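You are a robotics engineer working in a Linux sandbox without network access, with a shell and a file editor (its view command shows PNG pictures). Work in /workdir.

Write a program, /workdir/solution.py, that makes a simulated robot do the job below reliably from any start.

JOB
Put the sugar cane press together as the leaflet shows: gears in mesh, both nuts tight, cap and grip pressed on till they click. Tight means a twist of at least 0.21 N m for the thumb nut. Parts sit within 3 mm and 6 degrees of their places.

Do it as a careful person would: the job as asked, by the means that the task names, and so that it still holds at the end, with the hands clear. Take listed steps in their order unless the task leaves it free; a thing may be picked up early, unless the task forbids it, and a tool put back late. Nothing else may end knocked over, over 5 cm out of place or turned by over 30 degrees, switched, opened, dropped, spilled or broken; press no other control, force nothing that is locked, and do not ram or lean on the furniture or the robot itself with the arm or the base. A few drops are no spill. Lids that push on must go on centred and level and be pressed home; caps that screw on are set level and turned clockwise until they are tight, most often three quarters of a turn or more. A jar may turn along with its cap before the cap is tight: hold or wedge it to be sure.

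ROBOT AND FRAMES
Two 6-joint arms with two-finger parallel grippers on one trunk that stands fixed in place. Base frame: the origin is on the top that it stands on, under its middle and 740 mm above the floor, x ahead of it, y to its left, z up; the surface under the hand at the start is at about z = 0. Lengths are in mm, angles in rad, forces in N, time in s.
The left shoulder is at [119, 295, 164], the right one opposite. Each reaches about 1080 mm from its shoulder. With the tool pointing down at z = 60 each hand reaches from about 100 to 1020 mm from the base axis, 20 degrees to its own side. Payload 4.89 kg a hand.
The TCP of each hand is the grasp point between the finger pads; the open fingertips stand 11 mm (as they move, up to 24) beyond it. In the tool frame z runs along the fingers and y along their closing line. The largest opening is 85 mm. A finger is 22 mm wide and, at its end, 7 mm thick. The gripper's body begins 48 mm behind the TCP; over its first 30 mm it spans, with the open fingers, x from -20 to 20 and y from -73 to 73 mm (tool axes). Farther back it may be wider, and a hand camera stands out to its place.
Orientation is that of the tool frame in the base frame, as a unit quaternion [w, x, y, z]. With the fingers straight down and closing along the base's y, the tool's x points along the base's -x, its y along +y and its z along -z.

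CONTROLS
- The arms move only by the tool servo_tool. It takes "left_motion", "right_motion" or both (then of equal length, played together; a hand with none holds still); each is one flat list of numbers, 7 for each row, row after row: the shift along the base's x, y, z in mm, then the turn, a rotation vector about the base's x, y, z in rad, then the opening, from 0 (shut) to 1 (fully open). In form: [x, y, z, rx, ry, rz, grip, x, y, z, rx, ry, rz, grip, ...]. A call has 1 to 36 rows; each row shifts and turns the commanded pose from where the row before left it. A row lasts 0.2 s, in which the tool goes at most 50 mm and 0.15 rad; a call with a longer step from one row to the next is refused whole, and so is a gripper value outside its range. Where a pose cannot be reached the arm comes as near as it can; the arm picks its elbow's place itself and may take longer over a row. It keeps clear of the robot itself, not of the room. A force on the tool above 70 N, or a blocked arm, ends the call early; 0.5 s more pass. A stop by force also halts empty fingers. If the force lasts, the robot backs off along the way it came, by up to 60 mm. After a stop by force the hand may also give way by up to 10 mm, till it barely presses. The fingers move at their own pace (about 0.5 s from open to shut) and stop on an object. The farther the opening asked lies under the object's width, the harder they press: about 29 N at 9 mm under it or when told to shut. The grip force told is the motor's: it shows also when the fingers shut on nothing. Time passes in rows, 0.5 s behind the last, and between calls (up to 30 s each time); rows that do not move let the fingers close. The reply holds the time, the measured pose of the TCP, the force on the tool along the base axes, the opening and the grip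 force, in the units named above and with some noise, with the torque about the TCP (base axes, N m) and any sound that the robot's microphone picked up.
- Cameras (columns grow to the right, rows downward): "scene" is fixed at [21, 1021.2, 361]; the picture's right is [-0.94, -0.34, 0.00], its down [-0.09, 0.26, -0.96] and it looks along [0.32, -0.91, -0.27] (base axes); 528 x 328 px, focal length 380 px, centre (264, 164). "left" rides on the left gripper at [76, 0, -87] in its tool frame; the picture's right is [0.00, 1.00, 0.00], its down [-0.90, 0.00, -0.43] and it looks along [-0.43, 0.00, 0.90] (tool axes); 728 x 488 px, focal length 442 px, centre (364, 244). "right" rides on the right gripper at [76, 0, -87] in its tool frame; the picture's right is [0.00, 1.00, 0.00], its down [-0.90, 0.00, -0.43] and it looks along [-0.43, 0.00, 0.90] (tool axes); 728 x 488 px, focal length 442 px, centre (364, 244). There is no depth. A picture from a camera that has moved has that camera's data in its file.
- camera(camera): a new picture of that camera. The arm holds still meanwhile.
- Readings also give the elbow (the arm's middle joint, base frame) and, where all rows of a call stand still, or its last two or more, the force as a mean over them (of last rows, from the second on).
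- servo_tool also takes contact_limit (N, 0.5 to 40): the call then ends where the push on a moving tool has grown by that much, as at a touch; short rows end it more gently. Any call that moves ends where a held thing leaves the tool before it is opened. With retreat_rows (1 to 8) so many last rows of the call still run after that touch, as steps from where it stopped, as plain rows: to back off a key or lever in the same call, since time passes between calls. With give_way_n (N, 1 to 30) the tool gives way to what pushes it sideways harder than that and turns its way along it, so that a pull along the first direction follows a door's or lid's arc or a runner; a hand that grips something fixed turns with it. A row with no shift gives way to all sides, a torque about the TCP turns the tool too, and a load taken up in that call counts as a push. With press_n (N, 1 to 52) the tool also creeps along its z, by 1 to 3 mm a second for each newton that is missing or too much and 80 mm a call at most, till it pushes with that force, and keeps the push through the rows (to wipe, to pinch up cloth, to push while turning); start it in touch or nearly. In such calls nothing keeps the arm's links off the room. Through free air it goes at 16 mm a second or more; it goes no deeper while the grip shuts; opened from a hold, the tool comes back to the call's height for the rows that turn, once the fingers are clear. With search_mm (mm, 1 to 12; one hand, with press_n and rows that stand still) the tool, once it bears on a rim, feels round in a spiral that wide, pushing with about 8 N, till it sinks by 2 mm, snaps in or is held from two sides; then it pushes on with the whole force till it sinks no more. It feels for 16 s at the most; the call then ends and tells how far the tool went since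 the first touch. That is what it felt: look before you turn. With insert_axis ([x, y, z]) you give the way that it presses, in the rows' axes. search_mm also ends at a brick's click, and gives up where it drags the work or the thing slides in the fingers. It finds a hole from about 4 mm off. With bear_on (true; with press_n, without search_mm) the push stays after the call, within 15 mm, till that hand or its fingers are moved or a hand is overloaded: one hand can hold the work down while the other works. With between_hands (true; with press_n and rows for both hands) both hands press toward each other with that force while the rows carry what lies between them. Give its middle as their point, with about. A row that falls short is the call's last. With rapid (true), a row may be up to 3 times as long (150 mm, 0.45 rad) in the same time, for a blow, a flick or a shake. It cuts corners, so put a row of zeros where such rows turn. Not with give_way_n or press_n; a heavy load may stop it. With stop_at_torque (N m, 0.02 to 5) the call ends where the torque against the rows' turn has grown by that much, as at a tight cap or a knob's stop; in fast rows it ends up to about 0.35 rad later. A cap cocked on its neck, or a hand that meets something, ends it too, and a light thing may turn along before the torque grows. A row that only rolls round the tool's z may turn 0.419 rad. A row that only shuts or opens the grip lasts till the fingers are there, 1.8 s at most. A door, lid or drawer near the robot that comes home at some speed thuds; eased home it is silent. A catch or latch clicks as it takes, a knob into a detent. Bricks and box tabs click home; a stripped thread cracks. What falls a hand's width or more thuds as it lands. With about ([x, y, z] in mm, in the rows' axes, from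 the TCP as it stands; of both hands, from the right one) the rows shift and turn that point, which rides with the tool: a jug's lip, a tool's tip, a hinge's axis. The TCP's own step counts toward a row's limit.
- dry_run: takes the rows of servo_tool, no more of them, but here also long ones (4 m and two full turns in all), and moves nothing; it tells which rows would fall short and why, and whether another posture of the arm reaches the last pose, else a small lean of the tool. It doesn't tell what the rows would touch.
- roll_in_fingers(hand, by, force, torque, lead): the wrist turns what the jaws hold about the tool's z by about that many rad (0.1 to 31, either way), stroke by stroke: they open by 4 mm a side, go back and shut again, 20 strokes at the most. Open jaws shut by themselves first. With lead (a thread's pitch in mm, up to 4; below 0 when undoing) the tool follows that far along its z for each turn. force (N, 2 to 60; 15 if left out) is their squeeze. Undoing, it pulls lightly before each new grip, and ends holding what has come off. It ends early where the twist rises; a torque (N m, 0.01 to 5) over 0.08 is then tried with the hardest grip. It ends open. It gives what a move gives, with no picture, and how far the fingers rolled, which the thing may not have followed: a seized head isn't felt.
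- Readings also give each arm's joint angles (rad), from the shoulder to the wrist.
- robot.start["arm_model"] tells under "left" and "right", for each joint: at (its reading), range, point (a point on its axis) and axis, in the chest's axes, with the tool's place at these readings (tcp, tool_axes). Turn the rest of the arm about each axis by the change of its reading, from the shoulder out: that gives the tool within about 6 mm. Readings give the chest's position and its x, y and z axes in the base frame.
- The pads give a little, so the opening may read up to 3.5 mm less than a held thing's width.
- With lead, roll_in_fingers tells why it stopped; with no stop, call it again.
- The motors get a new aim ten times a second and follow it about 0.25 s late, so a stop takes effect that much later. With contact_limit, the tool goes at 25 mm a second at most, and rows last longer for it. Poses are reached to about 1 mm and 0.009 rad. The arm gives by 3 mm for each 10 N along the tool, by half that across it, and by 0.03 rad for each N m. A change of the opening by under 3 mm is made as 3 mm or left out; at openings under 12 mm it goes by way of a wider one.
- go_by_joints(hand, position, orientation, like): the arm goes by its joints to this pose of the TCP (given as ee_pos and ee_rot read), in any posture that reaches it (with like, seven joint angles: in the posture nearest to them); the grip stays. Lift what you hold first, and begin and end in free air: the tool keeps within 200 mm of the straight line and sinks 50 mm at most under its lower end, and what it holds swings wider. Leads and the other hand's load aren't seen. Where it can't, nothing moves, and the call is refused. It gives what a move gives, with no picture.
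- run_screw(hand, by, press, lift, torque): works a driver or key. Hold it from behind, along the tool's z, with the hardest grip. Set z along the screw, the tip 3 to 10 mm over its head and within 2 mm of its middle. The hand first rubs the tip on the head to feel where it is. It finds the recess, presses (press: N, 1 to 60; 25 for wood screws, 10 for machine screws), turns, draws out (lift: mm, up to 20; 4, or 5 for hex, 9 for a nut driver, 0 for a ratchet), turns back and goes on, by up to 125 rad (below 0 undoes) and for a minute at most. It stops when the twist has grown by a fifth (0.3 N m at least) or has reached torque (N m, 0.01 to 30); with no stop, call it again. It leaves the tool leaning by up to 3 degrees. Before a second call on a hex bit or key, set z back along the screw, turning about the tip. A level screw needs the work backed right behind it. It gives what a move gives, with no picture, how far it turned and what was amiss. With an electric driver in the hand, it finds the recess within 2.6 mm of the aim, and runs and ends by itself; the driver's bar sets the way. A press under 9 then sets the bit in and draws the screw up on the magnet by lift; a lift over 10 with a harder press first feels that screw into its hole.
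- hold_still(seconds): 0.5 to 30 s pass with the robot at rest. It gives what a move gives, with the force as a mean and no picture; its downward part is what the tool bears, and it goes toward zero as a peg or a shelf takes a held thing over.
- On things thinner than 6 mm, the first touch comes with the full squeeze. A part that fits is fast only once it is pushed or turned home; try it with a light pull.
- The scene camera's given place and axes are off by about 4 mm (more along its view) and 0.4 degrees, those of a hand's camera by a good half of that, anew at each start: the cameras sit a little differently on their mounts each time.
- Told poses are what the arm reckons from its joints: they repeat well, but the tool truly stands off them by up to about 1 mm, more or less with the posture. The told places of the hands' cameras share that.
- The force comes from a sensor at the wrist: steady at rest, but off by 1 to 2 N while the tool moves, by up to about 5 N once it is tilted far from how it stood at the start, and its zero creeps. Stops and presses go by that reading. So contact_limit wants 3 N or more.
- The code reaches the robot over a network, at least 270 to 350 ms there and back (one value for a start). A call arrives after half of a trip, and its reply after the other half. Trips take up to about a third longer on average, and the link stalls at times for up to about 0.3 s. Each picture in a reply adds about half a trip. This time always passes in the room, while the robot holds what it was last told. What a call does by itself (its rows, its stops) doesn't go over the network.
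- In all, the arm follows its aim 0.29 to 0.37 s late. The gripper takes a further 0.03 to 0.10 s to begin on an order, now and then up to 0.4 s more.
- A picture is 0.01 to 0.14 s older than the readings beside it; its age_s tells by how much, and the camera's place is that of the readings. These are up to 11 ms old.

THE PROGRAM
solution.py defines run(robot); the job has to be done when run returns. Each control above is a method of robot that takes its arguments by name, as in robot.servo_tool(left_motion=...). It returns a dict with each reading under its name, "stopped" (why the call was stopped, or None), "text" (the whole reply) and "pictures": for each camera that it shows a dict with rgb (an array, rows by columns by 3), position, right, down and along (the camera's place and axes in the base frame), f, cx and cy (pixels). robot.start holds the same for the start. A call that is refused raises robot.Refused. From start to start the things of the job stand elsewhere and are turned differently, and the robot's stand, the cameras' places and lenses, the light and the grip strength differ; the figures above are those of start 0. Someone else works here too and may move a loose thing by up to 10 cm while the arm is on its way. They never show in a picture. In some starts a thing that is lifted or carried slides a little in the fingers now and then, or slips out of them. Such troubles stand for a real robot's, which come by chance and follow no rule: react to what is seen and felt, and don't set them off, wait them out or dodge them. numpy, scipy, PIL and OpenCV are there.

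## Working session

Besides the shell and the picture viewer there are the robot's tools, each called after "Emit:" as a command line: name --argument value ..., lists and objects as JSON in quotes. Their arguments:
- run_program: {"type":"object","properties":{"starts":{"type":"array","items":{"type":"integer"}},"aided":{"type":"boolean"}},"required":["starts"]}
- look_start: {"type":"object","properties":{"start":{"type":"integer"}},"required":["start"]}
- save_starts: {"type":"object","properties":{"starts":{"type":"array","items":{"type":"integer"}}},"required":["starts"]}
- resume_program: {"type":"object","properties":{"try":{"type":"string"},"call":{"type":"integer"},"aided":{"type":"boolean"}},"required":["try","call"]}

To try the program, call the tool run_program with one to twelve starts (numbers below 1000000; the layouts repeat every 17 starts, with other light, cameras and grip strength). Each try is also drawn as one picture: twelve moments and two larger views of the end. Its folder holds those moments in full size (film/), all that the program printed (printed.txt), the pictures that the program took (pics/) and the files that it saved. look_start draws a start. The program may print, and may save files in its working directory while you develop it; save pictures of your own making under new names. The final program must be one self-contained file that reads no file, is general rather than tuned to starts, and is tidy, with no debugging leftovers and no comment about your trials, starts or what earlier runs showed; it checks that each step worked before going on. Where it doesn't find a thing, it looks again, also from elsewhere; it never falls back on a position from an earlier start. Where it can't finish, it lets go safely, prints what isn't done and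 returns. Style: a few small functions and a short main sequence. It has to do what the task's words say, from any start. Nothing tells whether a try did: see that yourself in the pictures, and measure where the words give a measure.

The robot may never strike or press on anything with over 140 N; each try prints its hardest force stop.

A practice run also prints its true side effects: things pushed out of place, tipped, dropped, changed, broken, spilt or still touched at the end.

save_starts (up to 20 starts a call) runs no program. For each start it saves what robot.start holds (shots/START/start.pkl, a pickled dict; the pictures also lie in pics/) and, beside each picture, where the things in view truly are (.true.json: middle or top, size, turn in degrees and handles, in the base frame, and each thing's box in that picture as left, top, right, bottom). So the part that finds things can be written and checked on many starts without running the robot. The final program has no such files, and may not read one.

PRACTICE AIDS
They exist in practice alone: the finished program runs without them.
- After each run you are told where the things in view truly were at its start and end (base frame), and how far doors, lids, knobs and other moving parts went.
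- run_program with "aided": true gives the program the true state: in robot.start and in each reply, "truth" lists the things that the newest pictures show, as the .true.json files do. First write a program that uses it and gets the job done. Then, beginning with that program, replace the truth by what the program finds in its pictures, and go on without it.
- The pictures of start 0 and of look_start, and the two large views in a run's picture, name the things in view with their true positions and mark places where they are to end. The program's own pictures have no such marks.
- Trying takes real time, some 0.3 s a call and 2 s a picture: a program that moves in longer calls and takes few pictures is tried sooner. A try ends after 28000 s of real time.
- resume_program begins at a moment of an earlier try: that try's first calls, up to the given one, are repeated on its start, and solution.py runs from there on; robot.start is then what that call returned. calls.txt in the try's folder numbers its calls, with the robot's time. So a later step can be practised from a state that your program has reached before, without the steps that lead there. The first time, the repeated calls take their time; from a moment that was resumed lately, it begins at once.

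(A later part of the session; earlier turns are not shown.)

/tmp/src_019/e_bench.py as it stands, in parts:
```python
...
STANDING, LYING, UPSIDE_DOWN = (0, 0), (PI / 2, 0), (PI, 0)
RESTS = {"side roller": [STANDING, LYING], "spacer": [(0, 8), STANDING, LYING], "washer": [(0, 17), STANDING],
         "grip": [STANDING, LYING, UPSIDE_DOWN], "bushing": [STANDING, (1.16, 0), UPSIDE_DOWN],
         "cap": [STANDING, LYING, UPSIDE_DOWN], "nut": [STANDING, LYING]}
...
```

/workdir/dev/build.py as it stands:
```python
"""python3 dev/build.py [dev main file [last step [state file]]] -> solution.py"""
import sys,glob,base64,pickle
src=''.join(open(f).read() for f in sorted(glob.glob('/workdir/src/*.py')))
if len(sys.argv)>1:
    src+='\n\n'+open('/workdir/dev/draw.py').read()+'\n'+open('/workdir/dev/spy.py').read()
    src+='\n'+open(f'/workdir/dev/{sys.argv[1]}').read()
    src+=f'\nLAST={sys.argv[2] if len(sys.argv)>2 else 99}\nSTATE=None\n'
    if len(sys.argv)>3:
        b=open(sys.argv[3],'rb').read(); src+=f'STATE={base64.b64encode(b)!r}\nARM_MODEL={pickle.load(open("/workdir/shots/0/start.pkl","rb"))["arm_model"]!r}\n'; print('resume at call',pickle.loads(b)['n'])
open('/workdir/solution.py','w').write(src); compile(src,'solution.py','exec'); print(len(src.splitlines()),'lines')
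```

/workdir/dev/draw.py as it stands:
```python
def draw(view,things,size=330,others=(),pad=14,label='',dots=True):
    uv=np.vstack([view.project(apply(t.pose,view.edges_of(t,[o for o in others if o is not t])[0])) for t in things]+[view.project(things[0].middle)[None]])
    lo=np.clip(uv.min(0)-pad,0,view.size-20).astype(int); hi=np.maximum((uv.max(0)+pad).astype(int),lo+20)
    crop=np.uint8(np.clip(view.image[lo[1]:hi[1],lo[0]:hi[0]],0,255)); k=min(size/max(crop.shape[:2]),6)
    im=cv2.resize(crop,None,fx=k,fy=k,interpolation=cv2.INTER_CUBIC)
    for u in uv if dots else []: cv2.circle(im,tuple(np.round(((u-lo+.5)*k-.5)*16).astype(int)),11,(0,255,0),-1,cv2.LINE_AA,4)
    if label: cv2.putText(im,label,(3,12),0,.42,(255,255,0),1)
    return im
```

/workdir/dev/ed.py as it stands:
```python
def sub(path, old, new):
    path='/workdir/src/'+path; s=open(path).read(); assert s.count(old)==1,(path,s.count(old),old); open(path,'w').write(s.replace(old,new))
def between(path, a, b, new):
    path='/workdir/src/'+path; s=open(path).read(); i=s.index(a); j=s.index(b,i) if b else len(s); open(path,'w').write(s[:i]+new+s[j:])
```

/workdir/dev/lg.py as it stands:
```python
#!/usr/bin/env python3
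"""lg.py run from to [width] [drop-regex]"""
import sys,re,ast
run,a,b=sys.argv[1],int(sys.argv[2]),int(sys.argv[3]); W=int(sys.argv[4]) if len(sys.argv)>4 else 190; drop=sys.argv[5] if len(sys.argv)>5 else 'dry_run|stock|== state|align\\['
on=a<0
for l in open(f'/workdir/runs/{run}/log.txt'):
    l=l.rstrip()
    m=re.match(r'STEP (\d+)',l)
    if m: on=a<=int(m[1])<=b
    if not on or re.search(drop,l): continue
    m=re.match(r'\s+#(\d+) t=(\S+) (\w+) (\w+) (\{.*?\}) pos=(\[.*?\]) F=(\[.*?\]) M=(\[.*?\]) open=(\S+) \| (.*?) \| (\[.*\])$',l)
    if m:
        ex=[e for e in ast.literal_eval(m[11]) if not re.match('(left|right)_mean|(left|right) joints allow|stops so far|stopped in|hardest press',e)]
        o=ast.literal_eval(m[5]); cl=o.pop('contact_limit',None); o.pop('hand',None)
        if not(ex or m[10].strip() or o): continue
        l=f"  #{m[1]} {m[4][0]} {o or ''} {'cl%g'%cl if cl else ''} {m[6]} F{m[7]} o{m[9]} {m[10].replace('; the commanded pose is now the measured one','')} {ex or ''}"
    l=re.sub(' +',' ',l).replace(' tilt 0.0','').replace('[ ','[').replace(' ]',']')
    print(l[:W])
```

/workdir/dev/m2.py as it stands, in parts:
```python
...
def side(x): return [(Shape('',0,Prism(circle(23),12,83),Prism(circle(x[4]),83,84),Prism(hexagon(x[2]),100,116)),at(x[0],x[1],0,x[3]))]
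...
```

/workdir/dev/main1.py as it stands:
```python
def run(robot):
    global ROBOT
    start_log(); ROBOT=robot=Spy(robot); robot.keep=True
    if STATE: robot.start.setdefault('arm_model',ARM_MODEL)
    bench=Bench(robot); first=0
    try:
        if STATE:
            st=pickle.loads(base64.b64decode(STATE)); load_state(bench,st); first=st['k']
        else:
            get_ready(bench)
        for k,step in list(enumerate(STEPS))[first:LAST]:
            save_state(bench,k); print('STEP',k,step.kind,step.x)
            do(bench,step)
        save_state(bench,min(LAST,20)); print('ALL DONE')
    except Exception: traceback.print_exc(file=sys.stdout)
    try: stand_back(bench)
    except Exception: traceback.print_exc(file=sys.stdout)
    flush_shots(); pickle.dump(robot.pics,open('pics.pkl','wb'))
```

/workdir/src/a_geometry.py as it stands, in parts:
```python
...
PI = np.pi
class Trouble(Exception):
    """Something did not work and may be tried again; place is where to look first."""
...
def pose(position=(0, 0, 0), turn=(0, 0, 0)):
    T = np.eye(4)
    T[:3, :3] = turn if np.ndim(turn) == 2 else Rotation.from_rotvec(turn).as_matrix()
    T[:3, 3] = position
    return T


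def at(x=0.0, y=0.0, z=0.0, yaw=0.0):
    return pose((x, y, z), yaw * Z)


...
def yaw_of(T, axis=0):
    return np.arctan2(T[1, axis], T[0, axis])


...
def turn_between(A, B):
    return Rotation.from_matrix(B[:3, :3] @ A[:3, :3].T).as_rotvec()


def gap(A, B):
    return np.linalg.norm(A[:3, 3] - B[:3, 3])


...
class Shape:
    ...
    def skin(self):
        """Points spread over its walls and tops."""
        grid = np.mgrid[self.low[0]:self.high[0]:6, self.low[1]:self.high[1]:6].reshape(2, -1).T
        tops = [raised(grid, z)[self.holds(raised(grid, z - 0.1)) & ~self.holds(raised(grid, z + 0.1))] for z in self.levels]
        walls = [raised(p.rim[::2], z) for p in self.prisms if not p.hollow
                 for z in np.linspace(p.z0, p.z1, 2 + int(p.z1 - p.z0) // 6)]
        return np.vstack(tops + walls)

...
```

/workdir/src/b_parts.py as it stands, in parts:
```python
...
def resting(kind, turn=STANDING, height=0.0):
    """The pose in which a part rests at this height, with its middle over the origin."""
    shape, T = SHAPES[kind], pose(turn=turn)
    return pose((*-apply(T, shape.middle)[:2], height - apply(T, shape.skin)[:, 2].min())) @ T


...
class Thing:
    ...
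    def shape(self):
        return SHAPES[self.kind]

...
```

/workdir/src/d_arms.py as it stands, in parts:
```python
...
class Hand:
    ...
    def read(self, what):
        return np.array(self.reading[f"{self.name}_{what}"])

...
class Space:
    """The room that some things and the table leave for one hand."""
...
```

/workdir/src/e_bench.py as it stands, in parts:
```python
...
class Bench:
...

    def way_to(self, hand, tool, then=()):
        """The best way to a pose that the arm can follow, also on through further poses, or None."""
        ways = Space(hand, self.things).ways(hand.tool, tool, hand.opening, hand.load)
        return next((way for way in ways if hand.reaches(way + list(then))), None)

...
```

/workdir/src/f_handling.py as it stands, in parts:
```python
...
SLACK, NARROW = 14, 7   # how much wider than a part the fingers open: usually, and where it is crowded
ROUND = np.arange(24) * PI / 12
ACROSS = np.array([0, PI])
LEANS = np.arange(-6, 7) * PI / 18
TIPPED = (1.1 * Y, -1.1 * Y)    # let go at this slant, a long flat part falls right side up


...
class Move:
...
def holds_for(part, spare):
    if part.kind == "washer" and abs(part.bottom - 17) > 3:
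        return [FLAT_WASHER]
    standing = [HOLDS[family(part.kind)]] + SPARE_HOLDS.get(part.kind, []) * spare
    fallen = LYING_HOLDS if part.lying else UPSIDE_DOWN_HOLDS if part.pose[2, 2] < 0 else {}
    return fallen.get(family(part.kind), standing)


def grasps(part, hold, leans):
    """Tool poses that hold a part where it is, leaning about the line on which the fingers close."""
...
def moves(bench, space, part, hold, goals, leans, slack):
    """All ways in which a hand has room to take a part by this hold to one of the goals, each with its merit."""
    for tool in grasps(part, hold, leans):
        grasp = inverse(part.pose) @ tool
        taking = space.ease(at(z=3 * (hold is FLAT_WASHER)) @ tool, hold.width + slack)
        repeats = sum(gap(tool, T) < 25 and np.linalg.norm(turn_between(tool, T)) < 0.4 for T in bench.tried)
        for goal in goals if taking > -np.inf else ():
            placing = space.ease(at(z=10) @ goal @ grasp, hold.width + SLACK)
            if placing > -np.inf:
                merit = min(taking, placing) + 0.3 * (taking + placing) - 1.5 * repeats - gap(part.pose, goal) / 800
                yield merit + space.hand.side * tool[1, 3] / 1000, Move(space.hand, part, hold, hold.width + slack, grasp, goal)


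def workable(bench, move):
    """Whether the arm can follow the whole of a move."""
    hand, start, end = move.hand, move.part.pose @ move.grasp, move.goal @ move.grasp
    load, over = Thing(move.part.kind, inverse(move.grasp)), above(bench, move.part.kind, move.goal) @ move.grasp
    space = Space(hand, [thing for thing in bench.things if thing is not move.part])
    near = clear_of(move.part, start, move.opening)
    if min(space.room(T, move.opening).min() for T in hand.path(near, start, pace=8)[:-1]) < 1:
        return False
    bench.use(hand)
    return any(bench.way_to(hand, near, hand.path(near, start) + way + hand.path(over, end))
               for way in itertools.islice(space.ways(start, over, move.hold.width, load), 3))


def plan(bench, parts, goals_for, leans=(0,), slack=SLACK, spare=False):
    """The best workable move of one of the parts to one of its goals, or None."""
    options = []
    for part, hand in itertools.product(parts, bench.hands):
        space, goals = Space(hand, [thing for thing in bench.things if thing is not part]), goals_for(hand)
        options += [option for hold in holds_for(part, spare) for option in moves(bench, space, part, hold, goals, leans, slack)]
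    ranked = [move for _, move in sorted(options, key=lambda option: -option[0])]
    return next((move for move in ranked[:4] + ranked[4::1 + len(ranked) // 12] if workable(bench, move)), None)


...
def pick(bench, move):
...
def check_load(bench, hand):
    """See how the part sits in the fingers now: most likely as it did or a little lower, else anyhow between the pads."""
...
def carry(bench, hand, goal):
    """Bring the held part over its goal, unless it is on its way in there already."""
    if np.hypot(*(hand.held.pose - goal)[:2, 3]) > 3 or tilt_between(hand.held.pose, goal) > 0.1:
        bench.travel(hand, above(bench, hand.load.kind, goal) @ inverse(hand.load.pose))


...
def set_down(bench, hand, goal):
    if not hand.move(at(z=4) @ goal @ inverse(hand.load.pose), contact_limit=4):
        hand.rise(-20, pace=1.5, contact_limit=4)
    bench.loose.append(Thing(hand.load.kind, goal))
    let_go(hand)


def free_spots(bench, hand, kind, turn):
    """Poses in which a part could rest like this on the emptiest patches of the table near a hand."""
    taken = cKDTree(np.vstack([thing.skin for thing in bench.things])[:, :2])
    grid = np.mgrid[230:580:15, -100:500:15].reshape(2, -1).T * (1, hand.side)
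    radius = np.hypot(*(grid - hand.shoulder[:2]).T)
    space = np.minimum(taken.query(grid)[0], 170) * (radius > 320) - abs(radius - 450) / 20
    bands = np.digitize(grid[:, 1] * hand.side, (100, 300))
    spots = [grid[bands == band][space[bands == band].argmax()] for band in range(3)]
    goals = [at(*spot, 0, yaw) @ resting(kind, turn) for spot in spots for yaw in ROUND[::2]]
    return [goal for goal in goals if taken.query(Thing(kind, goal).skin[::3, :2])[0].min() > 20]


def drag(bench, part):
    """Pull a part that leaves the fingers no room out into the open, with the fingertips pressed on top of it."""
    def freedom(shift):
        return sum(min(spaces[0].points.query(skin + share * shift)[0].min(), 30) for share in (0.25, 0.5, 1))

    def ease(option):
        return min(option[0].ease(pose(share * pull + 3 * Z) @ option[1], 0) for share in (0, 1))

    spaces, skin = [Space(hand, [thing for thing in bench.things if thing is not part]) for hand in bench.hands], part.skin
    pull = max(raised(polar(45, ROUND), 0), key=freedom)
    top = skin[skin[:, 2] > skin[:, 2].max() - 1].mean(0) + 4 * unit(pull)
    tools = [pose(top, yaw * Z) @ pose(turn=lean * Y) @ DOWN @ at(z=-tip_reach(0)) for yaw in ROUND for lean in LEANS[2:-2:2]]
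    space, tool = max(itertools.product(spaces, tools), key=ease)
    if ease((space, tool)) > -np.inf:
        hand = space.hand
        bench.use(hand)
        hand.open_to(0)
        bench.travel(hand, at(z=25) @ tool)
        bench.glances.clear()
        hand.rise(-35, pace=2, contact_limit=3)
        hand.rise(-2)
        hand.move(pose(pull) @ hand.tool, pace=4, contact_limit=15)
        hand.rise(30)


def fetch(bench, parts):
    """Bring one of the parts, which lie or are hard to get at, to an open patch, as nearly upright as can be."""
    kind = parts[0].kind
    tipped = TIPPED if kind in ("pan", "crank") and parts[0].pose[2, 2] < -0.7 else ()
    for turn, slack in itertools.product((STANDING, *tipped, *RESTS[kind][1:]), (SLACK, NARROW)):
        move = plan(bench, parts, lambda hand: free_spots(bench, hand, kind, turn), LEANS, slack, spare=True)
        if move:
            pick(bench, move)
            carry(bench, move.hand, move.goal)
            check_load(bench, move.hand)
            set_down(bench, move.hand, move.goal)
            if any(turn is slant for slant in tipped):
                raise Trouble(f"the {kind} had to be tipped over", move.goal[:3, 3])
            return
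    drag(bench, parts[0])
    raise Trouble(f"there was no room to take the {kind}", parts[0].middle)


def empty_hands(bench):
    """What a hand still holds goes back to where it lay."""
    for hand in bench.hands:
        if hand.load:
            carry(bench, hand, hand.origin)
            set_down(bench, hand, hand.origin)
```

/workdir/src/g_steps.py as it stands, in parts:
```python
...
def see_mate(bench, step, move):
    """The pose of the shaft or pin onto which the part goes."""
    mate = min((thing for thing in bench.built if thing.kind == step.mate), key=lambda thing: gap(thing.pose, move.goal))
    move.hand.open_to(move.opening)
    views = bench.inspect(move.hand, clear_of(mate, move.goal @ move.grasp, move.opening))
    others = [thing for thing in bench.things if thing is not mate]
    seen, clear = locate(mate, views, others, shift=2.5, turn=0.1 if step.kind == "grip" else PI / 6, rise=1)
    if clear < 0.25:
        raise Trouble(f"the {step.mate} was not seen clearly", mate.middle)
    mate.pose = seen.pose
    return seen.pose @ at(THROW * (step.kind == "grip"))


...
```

```bash
cd /workdir && python3 - <<'EOF'
exec(open('dev/ed.py').read())
F='f_handling.py'
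sub(F,'''TIPPED = (1.1 * Y, -1.1 * Y)    # let go at this slant, a long flat part falls right side up
''','''# Slants at which a part that was upside down is let go, so that it falls toward its right side.
TIPPED = {"pan": (1.25 * Y, -1.25 * Y), "crank": (1.25 * Y, -1.25 * Y), "bushing": (LYING,)}
''')
sub(F,'''        repeats = sum(gap(tool, T) < 25 and np.linalg.norm(turn_between(tool, T)) < 0.4 for T in bench.tried)
        for goal in goals if taking > -np.inf else ():
''','''        if taking == -np.inf:
            continue
        repeats = sum(gap(tool, T) < 25 and np.linalg.norm(turn_between(tool, T)) < 0.4 for T in bench.tried)
        spin = at(yaw=0.0 if part.shape.period else PI / 2 - yaw_of(grasp, 1))
        for goal in goals @ spin:
''')
sub(F,'''        space, goals = Space(hand, [thing for thing in bench.things if thing is not part]), goals_for(hand)
''','''        space, goals = Space(hand, bench.without(part)), np.reshape(goals_for(hand), (-1, 4, 4))
''')
between(F,'def free_spots','def drag','''def free_spots(bench, hand, part, turn):
    """Poses in which a part could rest like this on the emptiest patches of the table near a hand."""
    taken = cKDTree(np.vstack([thing.skin for thing in bench.without(part)])[:, :2])
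    grid = np.mgrid[230:580:15, -100:500:15].reshape(2, -1).T * (1, hand.side)
    radius = np.hypot(*(grid - hand.shoulder[:2]).T)
    space = np.minimum(taken.query(grid)[0], 170) * (radius > 320) - abs(radius - 450) / 20
    bands = np.digitize(grid[:, 1] * hand.side, (100, 300))
    spots = [grid[bands == band][space[bands == band].argmax()] for band in range(3)]
    goals = [at(*spot, 0, yaw) @ resting(part.kind, turn) for spot in spots for yaw in ROUND[::2]]
    return [goal for goal in goals if taken.query(Thing(part.kind, goal).skin[::3, :2])[0].min() > 20]


def handiest(bench, hand, part, goals):
    """Those of the goals from which the part can best be taken again to be turned further up."""
    def prospect(thing):
        return sum((1 - thing.pose[:3, 2] @ tool[:3, 2]) ** 4 for hold in holds_for(thing, True)
                   for tool in grasps(thing, hold, LEANS) if space.ease(tool, hold.width + SLACK) > -np.inf)

    space = Space(hand, bench.without(part))
    prospects = [prospect(Thing(part.kind, goal)) for goal in goals]
    best = [goal for goal, value in zip(goals, prospects) if value >= 0.7 * max(prospects)]
    return best if part.shape.period else best + [goal @ at(yaw=PI) for goal in best]


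''')
between(F,'def fetch','def empty_hands','''def fetch(bench, parts):
    """Bring one of the parts, which lie or are hard to get at, to an open patch, as nearly upright as can be."""
    kind = parts[0].kind
    tipped = TIPPED.get(kind, ()) if parts[0].pose[2, 2] < -0.7 else ()
    for turn in (STANDING, *tipped, *RESTS[kind][1:]):
        goals = {hand: free_spots(bench, hand, parts[0], turn) for hand in bench.hands}
        if abs(turn[1]) > 1.3 or turn[0]:
            goals = {hand: handiest(bench, hand, parts[0], goals[hand]) for hand in bench.hands}
        for slack in (SLACK, NARROW):
            move = plan(bench, parts[:1], goals.get, LEANS, slack, spare=True)
            if move:
                pick(bench, move)
                carry(bench, move.hand, move.goal)
                check_load(bench, move.hand)
                set_down(bench, move.hand, move.goal)
                if any(turn is slant for slant in tipped):
                    raise Trouble(f"the {kind} had to be tipped over", move.goal[:3, 3])
                return
    drag(bench, parts[0])
    raise Trouble(f"there was no room to take the {kind}", parts[0].middle)


''')
s=open('src/'+F).read()
s=s.replace('[thing for thing in bench.things if thing is not move.part]','bench.without(move.part)').replace('[thing for thing in bench.things if thing is not part]','bench.without(part)')
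open('src/'+F,'w').write(s)
sub('g_steps.py','[thing for thing in bench.things if thing is not mate]','bench.without(mate)')
sub('e_bench.py','''    def way_to(self''','''    def without(self, part):
        return [thing for thing in self.things if thing is not part]

    def way_to(self''')
EOF
grep -n "fetch(\|free_spots" src/*.py
```

```text
src/f_handling.py:236:def free_spots(bench, hand, part, turn):
src/f_handling.py:285:def fetch(bench, parts):
src/f_handling.py:290:        goals = {hand: free_spots(bench, hand, parts[0], turn) for hand in bench.hands}
src/g_steps.py:134:        fetch(bench, parts)
```

```bash
cd /workdir && python3 - <<'EOF'
exec(open('dev/ed.py').read())
F='f_handling.py'
sub(F,'def free_spots(bench, hand, part, turn):','def free_spots(bench, hand, kind, turn):')
sub(F,'for thing in bench.without(part)])[:, :2])','for thing in bench.things])[:, :2])')
sub(F,'''    goals = [at(*spot, 0, yaw) @ resting(part.kind, turn) for spot in spots for yaw in ROUND[::2]]
    return [goal for goal in goals if taken.query(Thing(part.kind, goal).skin[::3, :2])[0].min() > 20]
''','''    placed = [Thing(kind, at(*spot, 0, yaw) @ resting(kind, turn)) for spot in spots for yaw in ROUND[::2]]
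    placed = [thing for thing in placed if taken.query(thing.skin[::3, :2])[0].min() > 20]
    return handiest(Space(hand, bench.things), placed) if turn.any() else [thing.pose for thing in placed]
''')
between(F,'def handiest','def drag','''def handiest(space, placed):
    """Those of a part's poses from which it can best be taken again to be turned further up."""
    def prospect(thing):
        return sum((1 - thing.pose[:3, 2] @ tool[:3, 2]) ** 4 for hold in holds_for(thing, True)
                   for tool in grasps(thing, hold, LEANS) if space.ease(tool, hold.width + SLACK) > -np.inf)

    prospects = [prospect(thing) for thing in placed]
    return [thing.pose @ at(yaw=spin) for thing, value in zip(placed, prospects) if value >= 0.7 * max(prospects)
            for spin in ((0,) if thing.shape.period else ACROSS)]


''')
sub(F,'''        goals = {hand: free_spots(bench, hand, parts[0], turn) for hand in bench.hands}
        if abs(turn[1]) > 1.3 or turn[0]:
            goals = {hand: handiest(bench, hand, parts[0], goals[hand]) for hand in bench.hands}
''','''        goals = {hand: free_spots(bench, hand, kind, turn) for hand in bench.hands}
''')
sub(F,'plan(bench, parts[:1], goals.get','plan(bench, parts, goals.get')
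EOF
timeout 580 python3 dev/smoke.py
```

```text
flat washer ok 1s
    fetch -> pan [ 560. -485.   86.] tilt 72.0
pan [0.   3.14 0.  ] trouble: the pan had to be tipped over 10s
    fetch -> crank [ 365. -290.   15.] tilt 90.0
    fetch -> crank [ 410. -140.   20.] tilt 0.0
crank [1.57 0.   0.  ] ok 5s
    fetch -> crank [ 365. -290.   20.] tilt 0.0
crank [-1.57 -0.   -0.  ] ok 1s
    fetch -> crank [ 365. -290.   69.] tilt 72.0
crank [0.  3.4 0. ] trouble: the crank had to be tipped over 1s
    fetch -> nut [530. 290.   7.] tilt 0.0
nut [0.   1.57 0.  ] ok 1s
    fetch -> nut [575. 485.  14.] tilt 90.0
    fetch -> nut [575. 335.   7.] tilt 0.0
nut [0.   3.14 0.  ] ok 23s
    fetch -> cap [425. -95.  10.] tilt 90.0
    fetch -> cap [440. -20.   8.] tilt 0.0
cap [0.   1.57 0.  ] ok 24s
    fetch -> cap [425. -95.  10.] tilt 90.0
    fetch -> cap [440. -20.   8.] tilt 0.0
cap [0.   3.14 0.  ] ok 30s
    fetch -> bushing [ 365. -290.    7.] tilt 0.0
bushing [0.   1.16 0.  ] ok 2s
    fetch -> bushing [425. -95.  14.] tilt 90.0
bushing [0.   3.14 0.  ] trouble: the bushing had to be tipped over 16s
    fetch -> grip [ 365. -290.   12.] tilt 90.0
    fetch -> grip [ 410. -170.   31.] tilt 0.0
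grip [0.   1.57 0.  ] ok 26s
    fetch -> grip [ 365. -290.   12.] tilt 90.0
    fetch -> grip [ 410. -155.   31.] tilt 0.0
grip [0.   3.14 0.  ] ok 30s
```

```bash
cd /workdir; rm -rf runs/025_*; python3 dev/build.py main1.py 99
```

```text
1728 lines
```

Emit:
run_program --starts '[8,10,12,15,17,20,21,16]' --aided true

```text
start 8: the program ran to its end; ended at 5456 s after 5183 calls; force stops 0; side effects: none; picture: runs/026_start8/film.png
truly, at the start (base frame, mm): side roller middle [299.0, 398.0, 58.0], turned -20.0 degrees; drive roller middle [580.0, 201.0, 23.0], turned -159.0 degrees; side roller middle [527.0, 103.0, 58.0], turned 149.0 degrees; spacer tube middle [395.0, 381.0, 52.0], turned -83.0 degrees; spacer tube middle [402.0, 321.0, 52.0], turned -83.0 degrees; top plate middle [577.0, -332.0, 5.0], turned -87.0 degrees; bronze bushing middle [457.0, 32.0, 7.0], turned -164.0 degrees; gear wheel middle [288.0, 204.0, 7.0], turned 107.0 degrees; bronze bushing middle [342.0, -240.0, 7.0], turned -52.0 degrees; bronze bushing middle [312.0, 53.0, 7.0], turned 84.0 degrees; gear wheel middle [282.0, 290.0, 7.0], turned 94.0 degrees; press crank middle [413.0, -342.0, 20.0], turned -97.0 degrees; thumb nut middle [219.0, 89.0, 7.0], turned -92.0 degrees; thumb nut middle [354.0, -180.0, 7.0], turned -49.0 degrees; crank grip middle [188.0, -363.0, 13.0], turned -83.0 degrees; shaft cap middle [276.0, -294.0, 8.0], turned -146.0 degrees
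truly, at the end (base frame, mm): juice pan middle [364.0, 51.0, 38.0], turned -90.0 degrees; side roller middle [380.0, 2.0, 90.0], turned -134.0 degrees; drive roller middle [380.0, 50.0, 99.0], turned 31.0 degrees; side roller middle [380.0, 98.0, 90.0], turned 164.0 degrees; spacer tube middle [380.0, -68.0, 74.0], turned -143.0 degrees; spacer tube middle [380.0, 168.0, 74.0], turned -74.0 degrees; top plate middle [380.0, 50.0, 124.0], turned -90.0 degrees; gear wheel middle [380.0, 98.0, 140.0], turned 105.0 degrees; gear wheel middle [380.0, 50.0, 140.0], turned -30.0 degrees; gear wheel middle [380.0, 2.0, 140.0], turned 45.0 degrees; press crank middle [380.0, -1.0, 168.0], turned -90.0 degrees; thumb nut middle [380.0, 168.0, 138.0], turned -87.0 degrees; thumb nut middle [380.0, -68.0, 138.0], turned -75.0 degrees; crank grip middle [188.0, -363.0, 13.0], turned -83.0 degrees; shaft cap middle [380.0, 50.0, 166.0], turned -101.0 degrees; roller holder middle [532.0, 399.0, 10.0], turned -67.0 degrees

start 10: the program ran to its end; ended at 2704 s after 1384 calls; force stops 0; side effects: none; picture: runs/026_start10/film.png
truly, at the start (base frame, mm): side roller middle [323.0, 320.0, 58.0], turned -160.0 degrees; drive roller middle [493.0, 44.0, 67.0], turned -84.0 degrees; side roller middle [559.0, 265.0, 58.0], turned -37.0 degrees; spacer tube middle [323.0, 470.0, 52.0], turned -83.0 degrees; washer middle [310.0, 579.0, 18.0], turned -83.0 degrees; spacer tube middle [330.0, 410.0, 52.0], turned -83.0 degrees; washer middle [316.0, 529.0, 18.0], turned -83.0 degrees; top plate middle [475.0, -146.0, 5.0], turned -68.0 degrees; bronze bushing middle [226.0, 399.0, 7.0], turned -178.0 degrees; gear wheel middle [465.0, 663.0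, 7.0], turned -50.0 degrees; bronze bushing middle [346.0, -104.0, 7.0], turned -98.0 degrees; gear wheel middle [240.0, 320.0, 7.0], turned 177.0 degrees; bronze bushing middle [247.0, 221.0, 7.0], turned 62.0 degrees; gear wheel middle [451.0, 305.0, 7.0], turned -7.0 degrees; press crank middle [520.0, 159.0, 20.0], turned 0.0 degrees; thumb nut middle [485.0, 237.0, 7.0], turned -145.0 degrees
truly, at the end (base frame, mm): juice pan middle [363.0, 150.0, 38.0], turned -90.0 degrees; side roller middle [380.0, 198.0, 90.0], turned 166.0 degrees; drive roller middle [380.0, 150.0, 99.0], turned -88.0 degrees; side roller middle [380.0, 102.0, 90.0], turned -134.0 degrees; spacer tube middle [380.0, 268.0, 74.0], turned -113.0 degrees; washer middle [379.0, 32.0, 130.0], turned -140.0 degrees; spacer tube middle [380.0, 31.0, 74.0], turned -99.0 degrees; washer middle [380.0, 268.0, 130.0], turned -100.0 degrees; top plate middle [380.0, 149.0, 124.0], turned 90.0 degrees; gear wheel middle [380.0, 198.0, 140.0], turned -138.0 degrees; gear wheel middle [380.0, 150.0, 140.0], turned 91.0 degrees; gear wheel middle [380.0, 102.0, 140.0], turned 44.0 degrees; press crank middle [382.0, 98.0, 168.0], turned -87.0 degrees; thumb nut middle [380.0, 268.0, 138.0], turned -168.0 degrees; thumb nut middle [380.0, 32.0, 138.0], turned 82.0 degrees; crank grip middle [385.0, 44.0, 188.0], turned 45.0 degrees

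start 12: the program ran to its end; ended at 2039 s after 969 calls; force stops 0; side effects: none; picture: runs/026_start12/film.png
truly, at the start (base frame, mm): juice pan middle [414.0, -208.0, 8.0], turned -68.0 degrees; side roller middle [628.0, 291.0, 23.0], turned 107.0 degrees; drive roller middle [180.0, 357.0, 67.0], turned 108.0 degrees; side roller middle [583.0, 436.0, 58.0], turned -121.0 degrees; spacer tube middle [393.0, 371.0, 52.0], turned -91.0 degrees; washer middle [394.0, 481.0, 18.0], turned -91.0 degrees; spacer tube middle [392.0, 311.0, 52.0], turned -91.0 degrees; washer middle [393.0, 431.0, 18.0], turned -91.0 degrees; top plate middle [613.0, -336.0, 5.0], turned 63.0 degrees; bronze bushing middle [275.0, 195.0, 7.0], turned -175.0 degrees; gear wheel middle [304.0, 380.0, 7.0], turned -32.0 degrees; bronze bushing middle [230.0, 6.0, 7.0], turned 50.0 degrees; gear wheel middle [305.0, 599.0, 7.0], turned 118.0 degrees; gear wheel middle [144.0, 34.0, 7.0], turned 155.0 degrees; thumb nut middle [507.0, 158.0, 7.0], turned 25.0 degrees; thumb nut middle [500.0, 50.0, 7.0], turned 57.0 degrees
truly, at the end (base frame, mm): juice pan middle [364.0, 50.0, 38.0], turned -90.0 degrees; side roller middle [380.0, 2.0, 90.0], turned -14.0 degrees; drive roller middle [380.0, 51.0, 99.0], turned 91.0 degrees; side roller middle [380.0, 98.0, 90.0], turned 166.0 degrees; spacer tube middle [380.0, -68.0, 74.0], turned -151.0 degrees; washer middle [380.0, -68.0, 130.0], turned -161.0 degrees; spacer tube middle [380.0, 168.0, 74.0], turned 165.0 degrees; washer middle [380.0, 168.0, 130.0], turned -134.0 degrees; top plate middle [380.0, 50.0, 124.0], turned 90.0 degrees; gear wheel middle [380.0, 51.0, 140.0], turned -149.0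 degrees; gear wheel middle [379.0, 98.0, 140.0], turned 45.0 degrees; gear wheel middle [379.0, 2.0, 140.0], turned -135.0 degrees; press crank middle [382.0, -1.0, 168.0], turned -88.0 degrees; thumb nut middle [380.0, 168.0, 138.0], turned 28.0 degrees; thumb nut middle [380.0, -68.0, 138.0], turned 55.0 degrees; crank grip middle [384.0, -55.0, 188.0], turned -163.0 degrees

start 15: the program ran to its end; ended at 2034 s after 1097 calls; force stops 0; side effects: none; picture: runs/026_start15/film.png
truly, at the start (base frame, mm): juice pan middle [362.0, -377.0, 8.0], turned 88.0 degrees; side roller middle [574.0, 253.0, 58.0], turned -179.0 degrees; drive roller middle [575.0, 376.0, 67.0], turned -177.0 degrees; spacer tube middle [400.0, 241.0, 52.0], turned -99.0 degrees; spacer tube middle [390.0, 181.0, 52.0], turned -99.0 degrees; top plate middle [578.0, -452.0, 5.0], turned 77.0 degrees; bronze bushing middle [444.0, -236.0, 7.0], turned 178.0 degrees; gear wheel middle [450.0, 462.0, 7.0], turned -74.0 degrees; bronze bushing middle [174.0, -342.0, 7.0], turned 170.0 degrees; bronze bushing middle [261.0, -109.0, 7.0], turned -35.0 degrees; gear wheel middle [512.0, 5.0, 7.0], turned 178.0 degrees; press crank middle [285.0, -525.0, 20.0], turned 163.0 degrees; thumb nut middle [486.0, -87.0, 7.0], turned -138.0 degrees; crank grip middle [210.0, -266.0, 13.0], turned 129.0 degrees; roller holder middle [500.0, 270.0, 10.0], turned -90.0 degrees; leaflet middle [714.0, -36.0, 133.0], turned -90.0 degrees
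truly, at the end (base frame, mm): juice pan middle [363.0, -49.0, 38.0], turned -90.0 degrees; side roller middle [380.0, -2.0, 90.0], turned 106.0 degrees; drive roller middle [380.0, -50.0, 99.0], turned 152.0 degrees; side roller middle [380.0, -98.0, 90.0], turned 166.0 degrees; spacer tube middle [380.0, -169.0, 74.0], turned -129.0 degrees; spacer tube middle [380.0, 67.0, 74.0], turned -70.0 degrees; top plate middle [380.0, -50.0, 124.0], turned -90.0 degrees; gear wheel middle [380.0, -2.0, 140.0], turned -135.0 degrees; gear wheel middle [380.0, -49.0, 140.0], turned 91.0 degrees; gear wheel middle [380.0, -98.0, 140.0], turned 166.0 degrees; press crank middle [381.0, -101.0, 168.0], turned -88.0 degrees; thumb nut middle [380.0, 68.0, 138.0], turned -66.0 degrees; thumb nut middle [380.0, -168.0, 138.0], turned 21.0 degrees; crank grip middle [383.0, -155.0, 188.0], turned -106.0 degrees; shaft cap middle [380.0, -50.0, 166.0], turned 60.0 degrees; roller holder middle [500.0, 270.0, 10.0], turned -90.0 degrees

start 17: the program ran to its end; ended at 4405 s after 3035 calls; force stops 0; side effects: none; picture: runs/026_start17/film.png
truly, at the start (base frame, mm): juice pan middle [396.0, -205.0, 8.0], turned -117.0 degrees; side roller middle [638.0, 455.0, 23.0], turned 90.0 degrees; drive roller middle [437.0, 554.0, 67.0], turned -92.0 degrees; side roller middle [523.0, 553.0, 58.0], turned 20.0 degrees; spacer tube middle [405.0, 324.0, 52.0], turned -102.0 degrees; washer middle [428.0, 432.0, 18.0], turned -102.0 degrees; spacer tube middle [392.0, 266.0, 52.0], turned -102.0 degrees; washer middle [417.0, 383.0, 18.0], turned -102.0 degrees; top plate middle [564.0, -138.0, 5.0], turned -86.0 degrees; bronze bushing middle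 [470.0, 68.0, 7.0], turned 144.0 degrees; gear wheel middle [226.0, 527.0, 7.0], turned 0.0 degrees; bronze bushing middle [305.0, 155.0, 7.0], turned 64.0 degrees; gear wheel middle [181.0, 387.0, 7.0], turned 120.0 degrees; bronze bushing middle [113.0, -160.0, 7.0], turned -129.0 degrees; gear wheel middle [242.0, 143.0, 7.0], turned 91.0 degrees; press crank middle [199.0, -195.0, 20.0], turned 115.0 degrees
truly, at the end (base frame, mm): juice pan middle [363.0, 50.0, 38.0], turned -89.0 degrees; side roller middle [380.0, 2.0, 90.0], turned -134.0 degrees; drive roller middle [380.0, 50.0, 99.0], turned -150.0 degrees; side roller middle [380.0, 98.0, 90.0], turned -16.0 degrees; spacer tube middle [380.0, -68.0, 74.0], turned -148.0 degrees; spacer tube middle [381.0, 168.0, 74.0], turned 169.0 degrees; top plate middle [380.0, 49.0, 124.0], turned 90.0 degrees; gear wheel middle [381.0, 2.0, 140.0], turned -133.0 degrees; gear wheel middle [380.0, 50.0, 140.0], turned 32.0 degrees; gear wheel middle [380.0, 98.0, 140.0], turned 45.0 degrees; press crank middle [382.0, -2.0, 168.0], turned -87.0 degrees; thumb nut middle [380.0, -68.0, 138.0], turned -170.0 degrees; thumb nut middle [380.0, 168.0, 138.0], turned 123.0 degrees; crank grip middle [385.0, -55.0, 188.0], turned -89.0 degrees; shaft cap middle [380.0, 50.0, 166.0], turned -123.0 degrees; roller holder middle [520.0, 370.0, 10.0], turned -91.0 degrees

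start 20: the program ran to its end; ended at 2197 s after 1045 calls; force stops 0; side effects: none; picture: runs/026_start20/film.png
truly, at the start (base frame, mm): juice pan middle [368.0, -462.0, 8.0], turned -92.0 degrees; side roller middle [554.0, -74.0, 58.0], turned 123.0 degrees; drive roller middle [584.0, 136.0, 67.0], turned 161.0 degrees; side roller middle [269.0, 172.0, 58.0], turned -29.0 degrees; spacer tube middle [400.0, 163.0, 52.0], turned -85.0 degrees; washer middle [391.0, 273.0, 18.0], turned -85.0 degrees; spacer tube middle [405.0, 103.0, 52.0], turned -85.0 degrees; washer middle [395.0, 223.0, 18.0], turned -85.0 degrees; top plate middle [540.0, -436.0, 5.0], turned -100.0 degrees; bronze bushing middle [238.0, -63.0, 7.0], turned -167.0 degrees; gear wheel middle [134.0, 298.0, 7.0], turned 67.0 degrees; bronze bushing middle [563.0, -256.0, 7.0], turned -162.0 degrees; gear wheel middle [308.0, 55.0, 7.0], turned 68.0 degrees; bronze bushing middle [443.0, -154.0, 7.0], turned -56.0 degrees; gear wheel middle [164.0, -109.0, 7.0], turned 105.0 degrees; press crank middle [180.0, -563.0, 20.0], turned 60.0 degrees
truly, at the end (base frame, mm): juice pan middle [363.0, -150.0, 38.0], turned -90.0 degrees; side roller middle [380.0, -102.0, 90.0], turned 164.0 degrees; drive roller middle [380.0, -150.0, 99.0], turned 149.0 degrees; side roller middle [380.0, -198.0, 90.0], turned -76.0 degrees; spacer tube middle [380.0, -32.0, 74.0], turned -71.0 degrees; top plate middle [380.0, -150.0, 124.0], turned 90.0 degrees; gear wheel middle [380.0, -150.0, 140.0], turned 150.0 degrees; gear wheel middle [380.0, -198.0, 140.0], turned 45.0 degrees; gear wheel middle [380.0, -101.0, 140.0], turned 105.0 degrees; press crank middle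 [379.0, -202.0, 168.0], turned -91.0 degrees; thumb nut middle [380.0, -32.0, 138.0], turned 113.0 degrees; crank grip middle [378.0, -255.0, 188.0], turned 10.0 degrees; shaft cap middle [380.0, -150.0, 166.0], turned 161.0 degrees

start 21: the program ran to its end; ended at 2374 s after 1082 calls; force stops 0; side effects: none; picture: runs/026_start21/film.png
truly, at the start (base frame, mm): juice pan middle [230.0, -415.0, 8.0], turned -28.0 degrees; side roller middle [260.0, 384.0, 23.0], turned 75.0 degrees; drive roller middle [477.0, -98.0, 67.0], turned -49.0 degrees; side roller middle [521.0, 35.0, 58.0], turned -79.0 degrees; spacer tube middle [393.0, 284.0, 52.0], turned -95.0 degrees; washer middle [402.0, 393.0, 18.0], turned -95.0 degrees; spacer tube middle [389.0, 224.0, 52.0], turned -95.0 degrees; washer middle [398.0, 343.0, 18.0], turned -95.0 degrees; top plate middle [470.0, -316.0, 5.0], turned 105.0 degrees; bronze bushing middle [565.0, -193.0, 7.0], turned -173.0 degrees; gear wheel middle [500.0, 526.0, 7.0], turned -79.0 degrees; bronze bushing middle [510.0, -30.0, 7.0], turned 72.0 degrees; gear wheel middle [291.0, 299.0, 7.0], turned 180.0 degrees; bronze bushing middle [348.0, -227.0, 7.0], turned 42.0 degrees; gear wheel middle [134.0, 249.0, 7.0], turned -31.0 degrees; press crank middle [259.0, -292.0, 20.0], turned -178.0 degrees
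truly, at the end (base frame, mm): juice pan middle [364.0, 0.0, 38.0], turned -90.0 degrees; side roller middle [380.0, -48.0, 90.0], turned 67.0 degrees; drive roller middle [380.0, 0.0, 99.0], turned -29.0 degrees; side roller middle [380.0, 48.0, 90.0], turned -54.0 degrees; spacer tube middle [380.0, 118.0, 74.0], turned -80.0 degrees; washer middle [380.0, 118.0, 130.0], turned -125.0 degrees; top plate middle [380.0, 0.0, 124.0], turned -90.0 degrees; gear wheel middle [381.0, 48.0, 140.0], turned -108.0 degrees; gear wheel middle [380.0, -48.0, 140.0], turned 133.0 degrees; gear wheel middle [380.0, 0.0, 140.0], turned -88.0 degrees; press crank middle [380.0, -51.0, 168.0], turned -89.0 degrees; thumb nut middle [380.0, 118.0, 138.0], turned 97.0 degrees; crank grip middle [381.0, -105.0, 188.0], turned -174.0 degrees; shaft cap middle [380.0, 0.0, 166.0], turned 90.0 degrees; roller holder middle [500.0, 320.0, 10.0], turned -90.0 degrees; parts board middle [395.0, 309.0, 13.0], turned -94.0 degrees

start 16: the program ran to its end; ended at 2437 s after 1134 calls; force stops 0; side effects: none; picture: runs/026_start16/film.png
truly, at the start (base frame, mm): juice pan middle [428.0, -314.0, 8.0], turned -84.0 degrees; side roller middle [635.0, 315.0, 58.0], turned -11.0 degrees; drive roller middle [499.0, 103.0, 67.0], turned -104.0 degrees; side roller middle [228.0, 153.0, 58.0], turned 111.0 degrees; spacer tube middle [395.0, 367.0, 52.0], turned -94.0 degrees; washer middle [402.0, 477.0, 18.0], turned -94.0 degrees; spacer tube middle [391.0, 308.0, 52.0], turned -94.0 degrees; washer middle [399.0, 427.0, 18.0], turned -94.0 degrees; top plate middle [536.0, -237.0, 5.0], turned -95.0 degrees; bronze bushing middle [223.0, -169.0,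 7.0], turned 43.0 degrees; gear wheel middle [277.0, 518.0, 7.0], turned 173.0 degrees; bronze bushing middle [478.0, -29.0, 7.0], turned -9.0 degrees; gear wheel middle [216.0, 232.0, 7.0], turned -163.0 degrees; bronze bushing middle [293.0, 16.0, 7.0], turned -13.0 degrees; gear wheel middle [215.0, 322.0, 7.0], turned 41.0 degrees; press crank middle [218.0, -284.0, 20.0], turned 85.0 degrees
truly, at the end (base frame, mm): juice pan middle [364.0, 50.0, 38.0], turned -90.0 degrees; side roller middle [380.0, 2.0, 90.0], turned -76.0 degrees; drive roller middle [380.0, 51.0, 99.0], turned -148.0 degrees; side roller middle [380.0, 98.0, 90.0], turned 105.0 degrees; spacer tube middle [380.0, -68.0, 74.0], turned -154.0 degrees; spacer tube middle [380.0, 168.0, 74.0], turned 162.0 degrees; washer middle [380.0, 168.0, 130.0], turned -136.0 degrees; top plate middle [380.0, 50.0, 124.0], turned -90.0 degrees; gear wheel middle [381.0, 98.0, 140.0], turned 165.0 degrees; gear wheel middle [380.0, 2.0, 140.0], turned 166.0 degrees; gear wheel middle [380.0, 51.0, 140.0], turned -31.0 degrees; press crank middle [382.0, 0.0, 168.0], turned -88.0 degrees; thumb nut middle [380.0, 168.0, 138.0], turned 52.0 degrees; crank grip middle [384.0, -54.0, 188.0], turned 76.0 degrees; shaft cap middle [380.0, 51.0, 166.0], turned 162.0 degrees; roller holder middle [500.0, 370.0, 10.0], turned -90.0 degrees
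```

```bash
cd /workdir; cat > dev/sum.sh <<'EOF'
#!/bin/bash
for d in /workdir/runs/$1_start*; do echo "== ${d##*/}"; awk '/^STEP/{s=$2" "$3} /Trying again|Looking again|Traceback|Error|ALL DONE|standing back|RESULT/{print "  "s": "substr($0,1,130)}' $d/log.txt | uniq -c | sed 's/^ *1 //'; done
EOF
chmod +x dev/sum.sh; dev/sum.sh 026
```

```text
== 026_start10
  5 spacer: Trying again: the spacer has slipped out of the fingers.
  7 bushing: Trying again: the bushing does not lie as it seemed to.
  16 gear: Trying again: the gear does not go down to its seat.
  19 grip: ALL DONE
== 026_start12
  19 grip: ALL DONE
== 026_start15
  19 grip: ALL DONE
== 026_start16
  13 nut: Trying again: the nut does not lie as it seemed to.
  13 nut: Trying again: the nut did not run down tight.
  13 nut: Trying again: the nut does not lie as it seemed to.
  13 nut: Trying again: there was no room to take the nut.
  19 grip: ALL DONE
== 026_start17
  6 plate: Trying again: the plate has slipped out of the fingers.
  7 bushing: Trying again: the bushing has slipped out of the fingers.
  8 bushing: Trying again: the bushing does not lie as it seemed to.
  8 bushing: Trying again: the fingers missed the bushing.
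  9 bushing: Trying again: the bushing has slipped out of the fingers.
  9 bushing: Trying again: the bushing had to be tipped over.
  13 nut: Trying again: the nut did not run down tight.
  13 nut: Trying again: there was no room to take the nut.
  13 nut: Trying again: the nut does not lie as it seemed to.
      2   15 gear: Trying again: the gear does not go down to its seat.
      2   19 grip: Trying again: the grip has slipped out of the fingers.
  19 grip: ALL DONE
== 026_start20
  17 crank: Trying again: the crank has slipped out of the fingers.
  19 grip: ALL DONE
== 026_start21
  2 drive: Trying again: the drive roller has slipped out of the fingers.
  16 gear: Trying again: the gear does not go down to its seat.
  19 grip: ALL DONE
== 026_start8
  6 plate: Trying again: the plate has slipped out of the fingers.
  19 grip: Trying again: the fingers met something beside the grip.
      2   19 grip: Trying again: there was no room to take the grip.
  19 grip: Trying again: the fingers missed the grip.
     12   19 grip: Trying again: the grip does not lie as it seemed to.
  19 grip: Traceback (most recent call last):
```

```bash
cd /workdir && python3 dev/lg.py 026_start8 19 19 230 'dry_run|== state|truth' | head -60; grep -c dry_run runs/026_start8/log.txt
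```

```text
STEP 19 grip 105.0
 plan: none [] 393cpu
 plan: none ['grip mid [188.74 -363.31 12.47] yaw -82.4 tilt 90.0'] 393cpu
 plan: none ['grip mid [188.74 -363.31 12.47] yaw -82.4 tilt 90.0'] 393cpu
 #1311 plan right grip mid [188.74 -363.31 12.47] yaw -82.4 tilt 90.0 from [283.78 1.21 24.05 -0.76 -0.41 -0.65] room [3.19 13.9 inf] to [485. -275.9 24.05] [-0.13 0.86 0.78] room [13.19 25. inf] 418cpu
 #1319 examine grip mid [187.77 -362.36 12.47] yaw -82.5 tilt 90.0 moved [-0.96 0.95 0.] 0deg clear 0.69
 #1321 r cl8 [187.5, -361.3, 55.6] F[-2.0, -0.6, -0.3] o40.0 ["right hand out of reach, approached as far as the arm can=row 1 (row 1: the arm would meet the robot's body; short by 32.0 mm and 0.0 rad)"]
Trying again: the fingers met something beside the grip.
 #1387 take_stock grip 20 views 31s
 plan: none [] 453cpu
 plan: none ['grip mid [188.81 -363.23 12.47] yaw -82.5 tilt 90.0'] 453cpu
 plan: none ['grip mid [188.81 -363.23 12.47] yaw -82.5 tilt 90.0'] 453cpu
 plan: none ['grip mid [188.81 -363.23 12.47] yaw -82.5 tilt 90.0'] 495cpu
 plan: none ['grip mid [188.81 -363.23 12.47] yaw -82.5 tilt 90.0'] 517cpu
 plan: none ['grip mid [188.81 -363.23 12.47] yaw -82.5 tilt 90.0'] 547cpu
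 plan: none ['grip mid [188.81 -363.23 12.47] yaw -82.5 tilt 90.0'] 570cpu
Trying again: there was no room to take the grip.
 #2728 take_stock grip 20 views 30s
 plan: none [] 603cpu
 plan: none ['grip mid [189.01 -363.14 12.47] yaw -82.7 tilt 90.0'] 603cpu
 plan: none ['grip mid [189.01 -363.14 12.47] yaw -82.7 tilt 90.0'] 603cpu
 plan: none ['grip mid [189.01 -363.14 12.47] yaw -82.7 tilt 90.0'] 652cpu
 plan: none ['grip mid [189.01 -363.14 12.47] yaw -82.7 tilt 90.0'] 677cpu
 plan: none ['grip mid [189.01 -363.14 12.47] yaw -82.7 tilt 90.0'] 706cpu
 plan: none ['grip mid [189.01 -363.14 12.47] yaw -82.7 tilt 90.0'] 726cpu
Trying again: there was no room to take the grip.
 #4069 take_stock grip 20 views 18s
 new grip mid [378.84 491.07 27.3] yaw 7.6 tilt 90.0 true [188.0, -363.0, 13.0] yaw -83.0 tilt 90
 gone grip mid [189.01 -363.14 12.47] yaw -82.7 tilt 90.0
 plan: none [] 746cpu
 #4072 plan left grip mid [378.84 491.07 27.3] yaw 7.6 tilt 90.0 from [536.84 0.18 41.22 -0.76 0.04 0.2] room [10.25 25. inf] to [471.08 305. 56.3] [0.59 0.26 0.06] room [25. 25. inf] 748cpu
 #4080 examine grip mid [383.43 489.99 27.03] yaw 7.0 tilt 90.0 moved [4.59 -1.08 -0.27] 1deg clear 0.33 true [188.0, -363.0, 13.0] yaw -83.0 tilt 90
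Trying again: the fingers missed the grip.
 #4148 take_stock grip 20 views 18s
 new grip mid [196.76 -374.82 31.] yaw 180.0 tilt 180.0 true [188.0, -363.0, 13.0] yaw -83.0 tilt 90
 gone grip mid [383.43 489.99 27.03] yaw 7.0 tilt 90.0
 plan: none [] 769cpu
 plan: none ['grip mid [196.76 -374.82 31.] yaw 180.0 tilt 180.0'] 769cpu
 plan: none ['grip mid [196.76 -374.82 31.] yaw 180.0 tilt 180.0'] 769cpu
 #4239 plan right grip mid [196.76 -374.82 31.] yaw 180.0 tilt 180.0 from [327.76 -0.02 47.32 -0.74 0.18 -0.12] room [24.32 25. inf] to [500. -303.68 24.77] [-0.34 -0.55 1.94] room [10.33 25. inf] 784cpu
 #4247 examine grip mid [197.38 -380.11 31.] yaw 180.0 tilt 180.0 moved [0.62 -5.28 0.] 0deg clear 0.24 true [188.0, -363.0, 13.0] yaw -83.0 tilt 90
Trying again: the grip does not lie as it seemed to.
 #4313 take_stock grip 26 views 17s
 new grip mid [114.23 714.34 12.47] yaw 133.1 tilt 90.0 true [188.0, -363.0, 13.0] yaw -83.0 tilt 90
 gone grip mid [197.38 -380.11 31.] yaw 180.0 tilt 180.0
 plan: none [] 803cpu
 #4316 plan left grip mid [114.23 714.34 12.47] yaw 133.1 tilt 90.0 from [430.24 1.73 28. -0.53 -0.36 -0.21] room [3.56 25. inf] to [477.24 318.45 54.32] [0.26 -0.72 1.69] room [25. 25. inf] 805cpu
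 #4324 examine grip mid [114.19 715.78 18.06] yaw 167.4 tilt 79.2 moved [-0.04 1.44 5.59] 48deg clear 0.19 true [188.0, -363.0, 13.0] yaw -83.0 tilt 90
Trying again: the grip does not lie as it seemed to.
 #4388 take_stock grip 26 views 22s
 new grip mid [351.32 731.25 12.47] yaw 18.8 tilt 90.0 true [188.0, -363.0, 13.0] yaw -83.0 tilt 90
 gone grip mid [114.19 715.78 18.06] yaw 167.4 tilt 79.2
 plan: none [] 830cpu
 #4391 plan left grip mid [351.32 731.25 12.47] yaw 18.8 tilt 90.0 from [555.53 0.7 28.83 -0.47 0.18 -2.59] room [3.69 25. inf] to [499.17 313.18 52.03] [-0.75 -0.44 -0.16] room [25. 25. inf] 833cpu
 #4399 examine grip mid [351.75 734.68 12.47] yaw -168.5 tilt 90.0 moved [0.43 3.44 0.] 173deg clear 0.19 true [188.0, -363.0, 13.0] yaw -83.0 tilt 90
Trying again: the grip does not lie as it seemed to.
 #4463 take_stock grip 26 views 24s
 new grip mid [191.84 -344.17 31.] yaw 180.0 tilt 180.0 true [188.0, -363.0, 13.0] yaw -83.0 tilt 90
 gone grip mid [351.75 734.68 12.47] yaw -168.5 tilt 90.0
 plan: none [] 861cpu
3155Exception ignored on flushing sys.stdout:
BrokenPipeError: [Errno 32] Broken pipe
```

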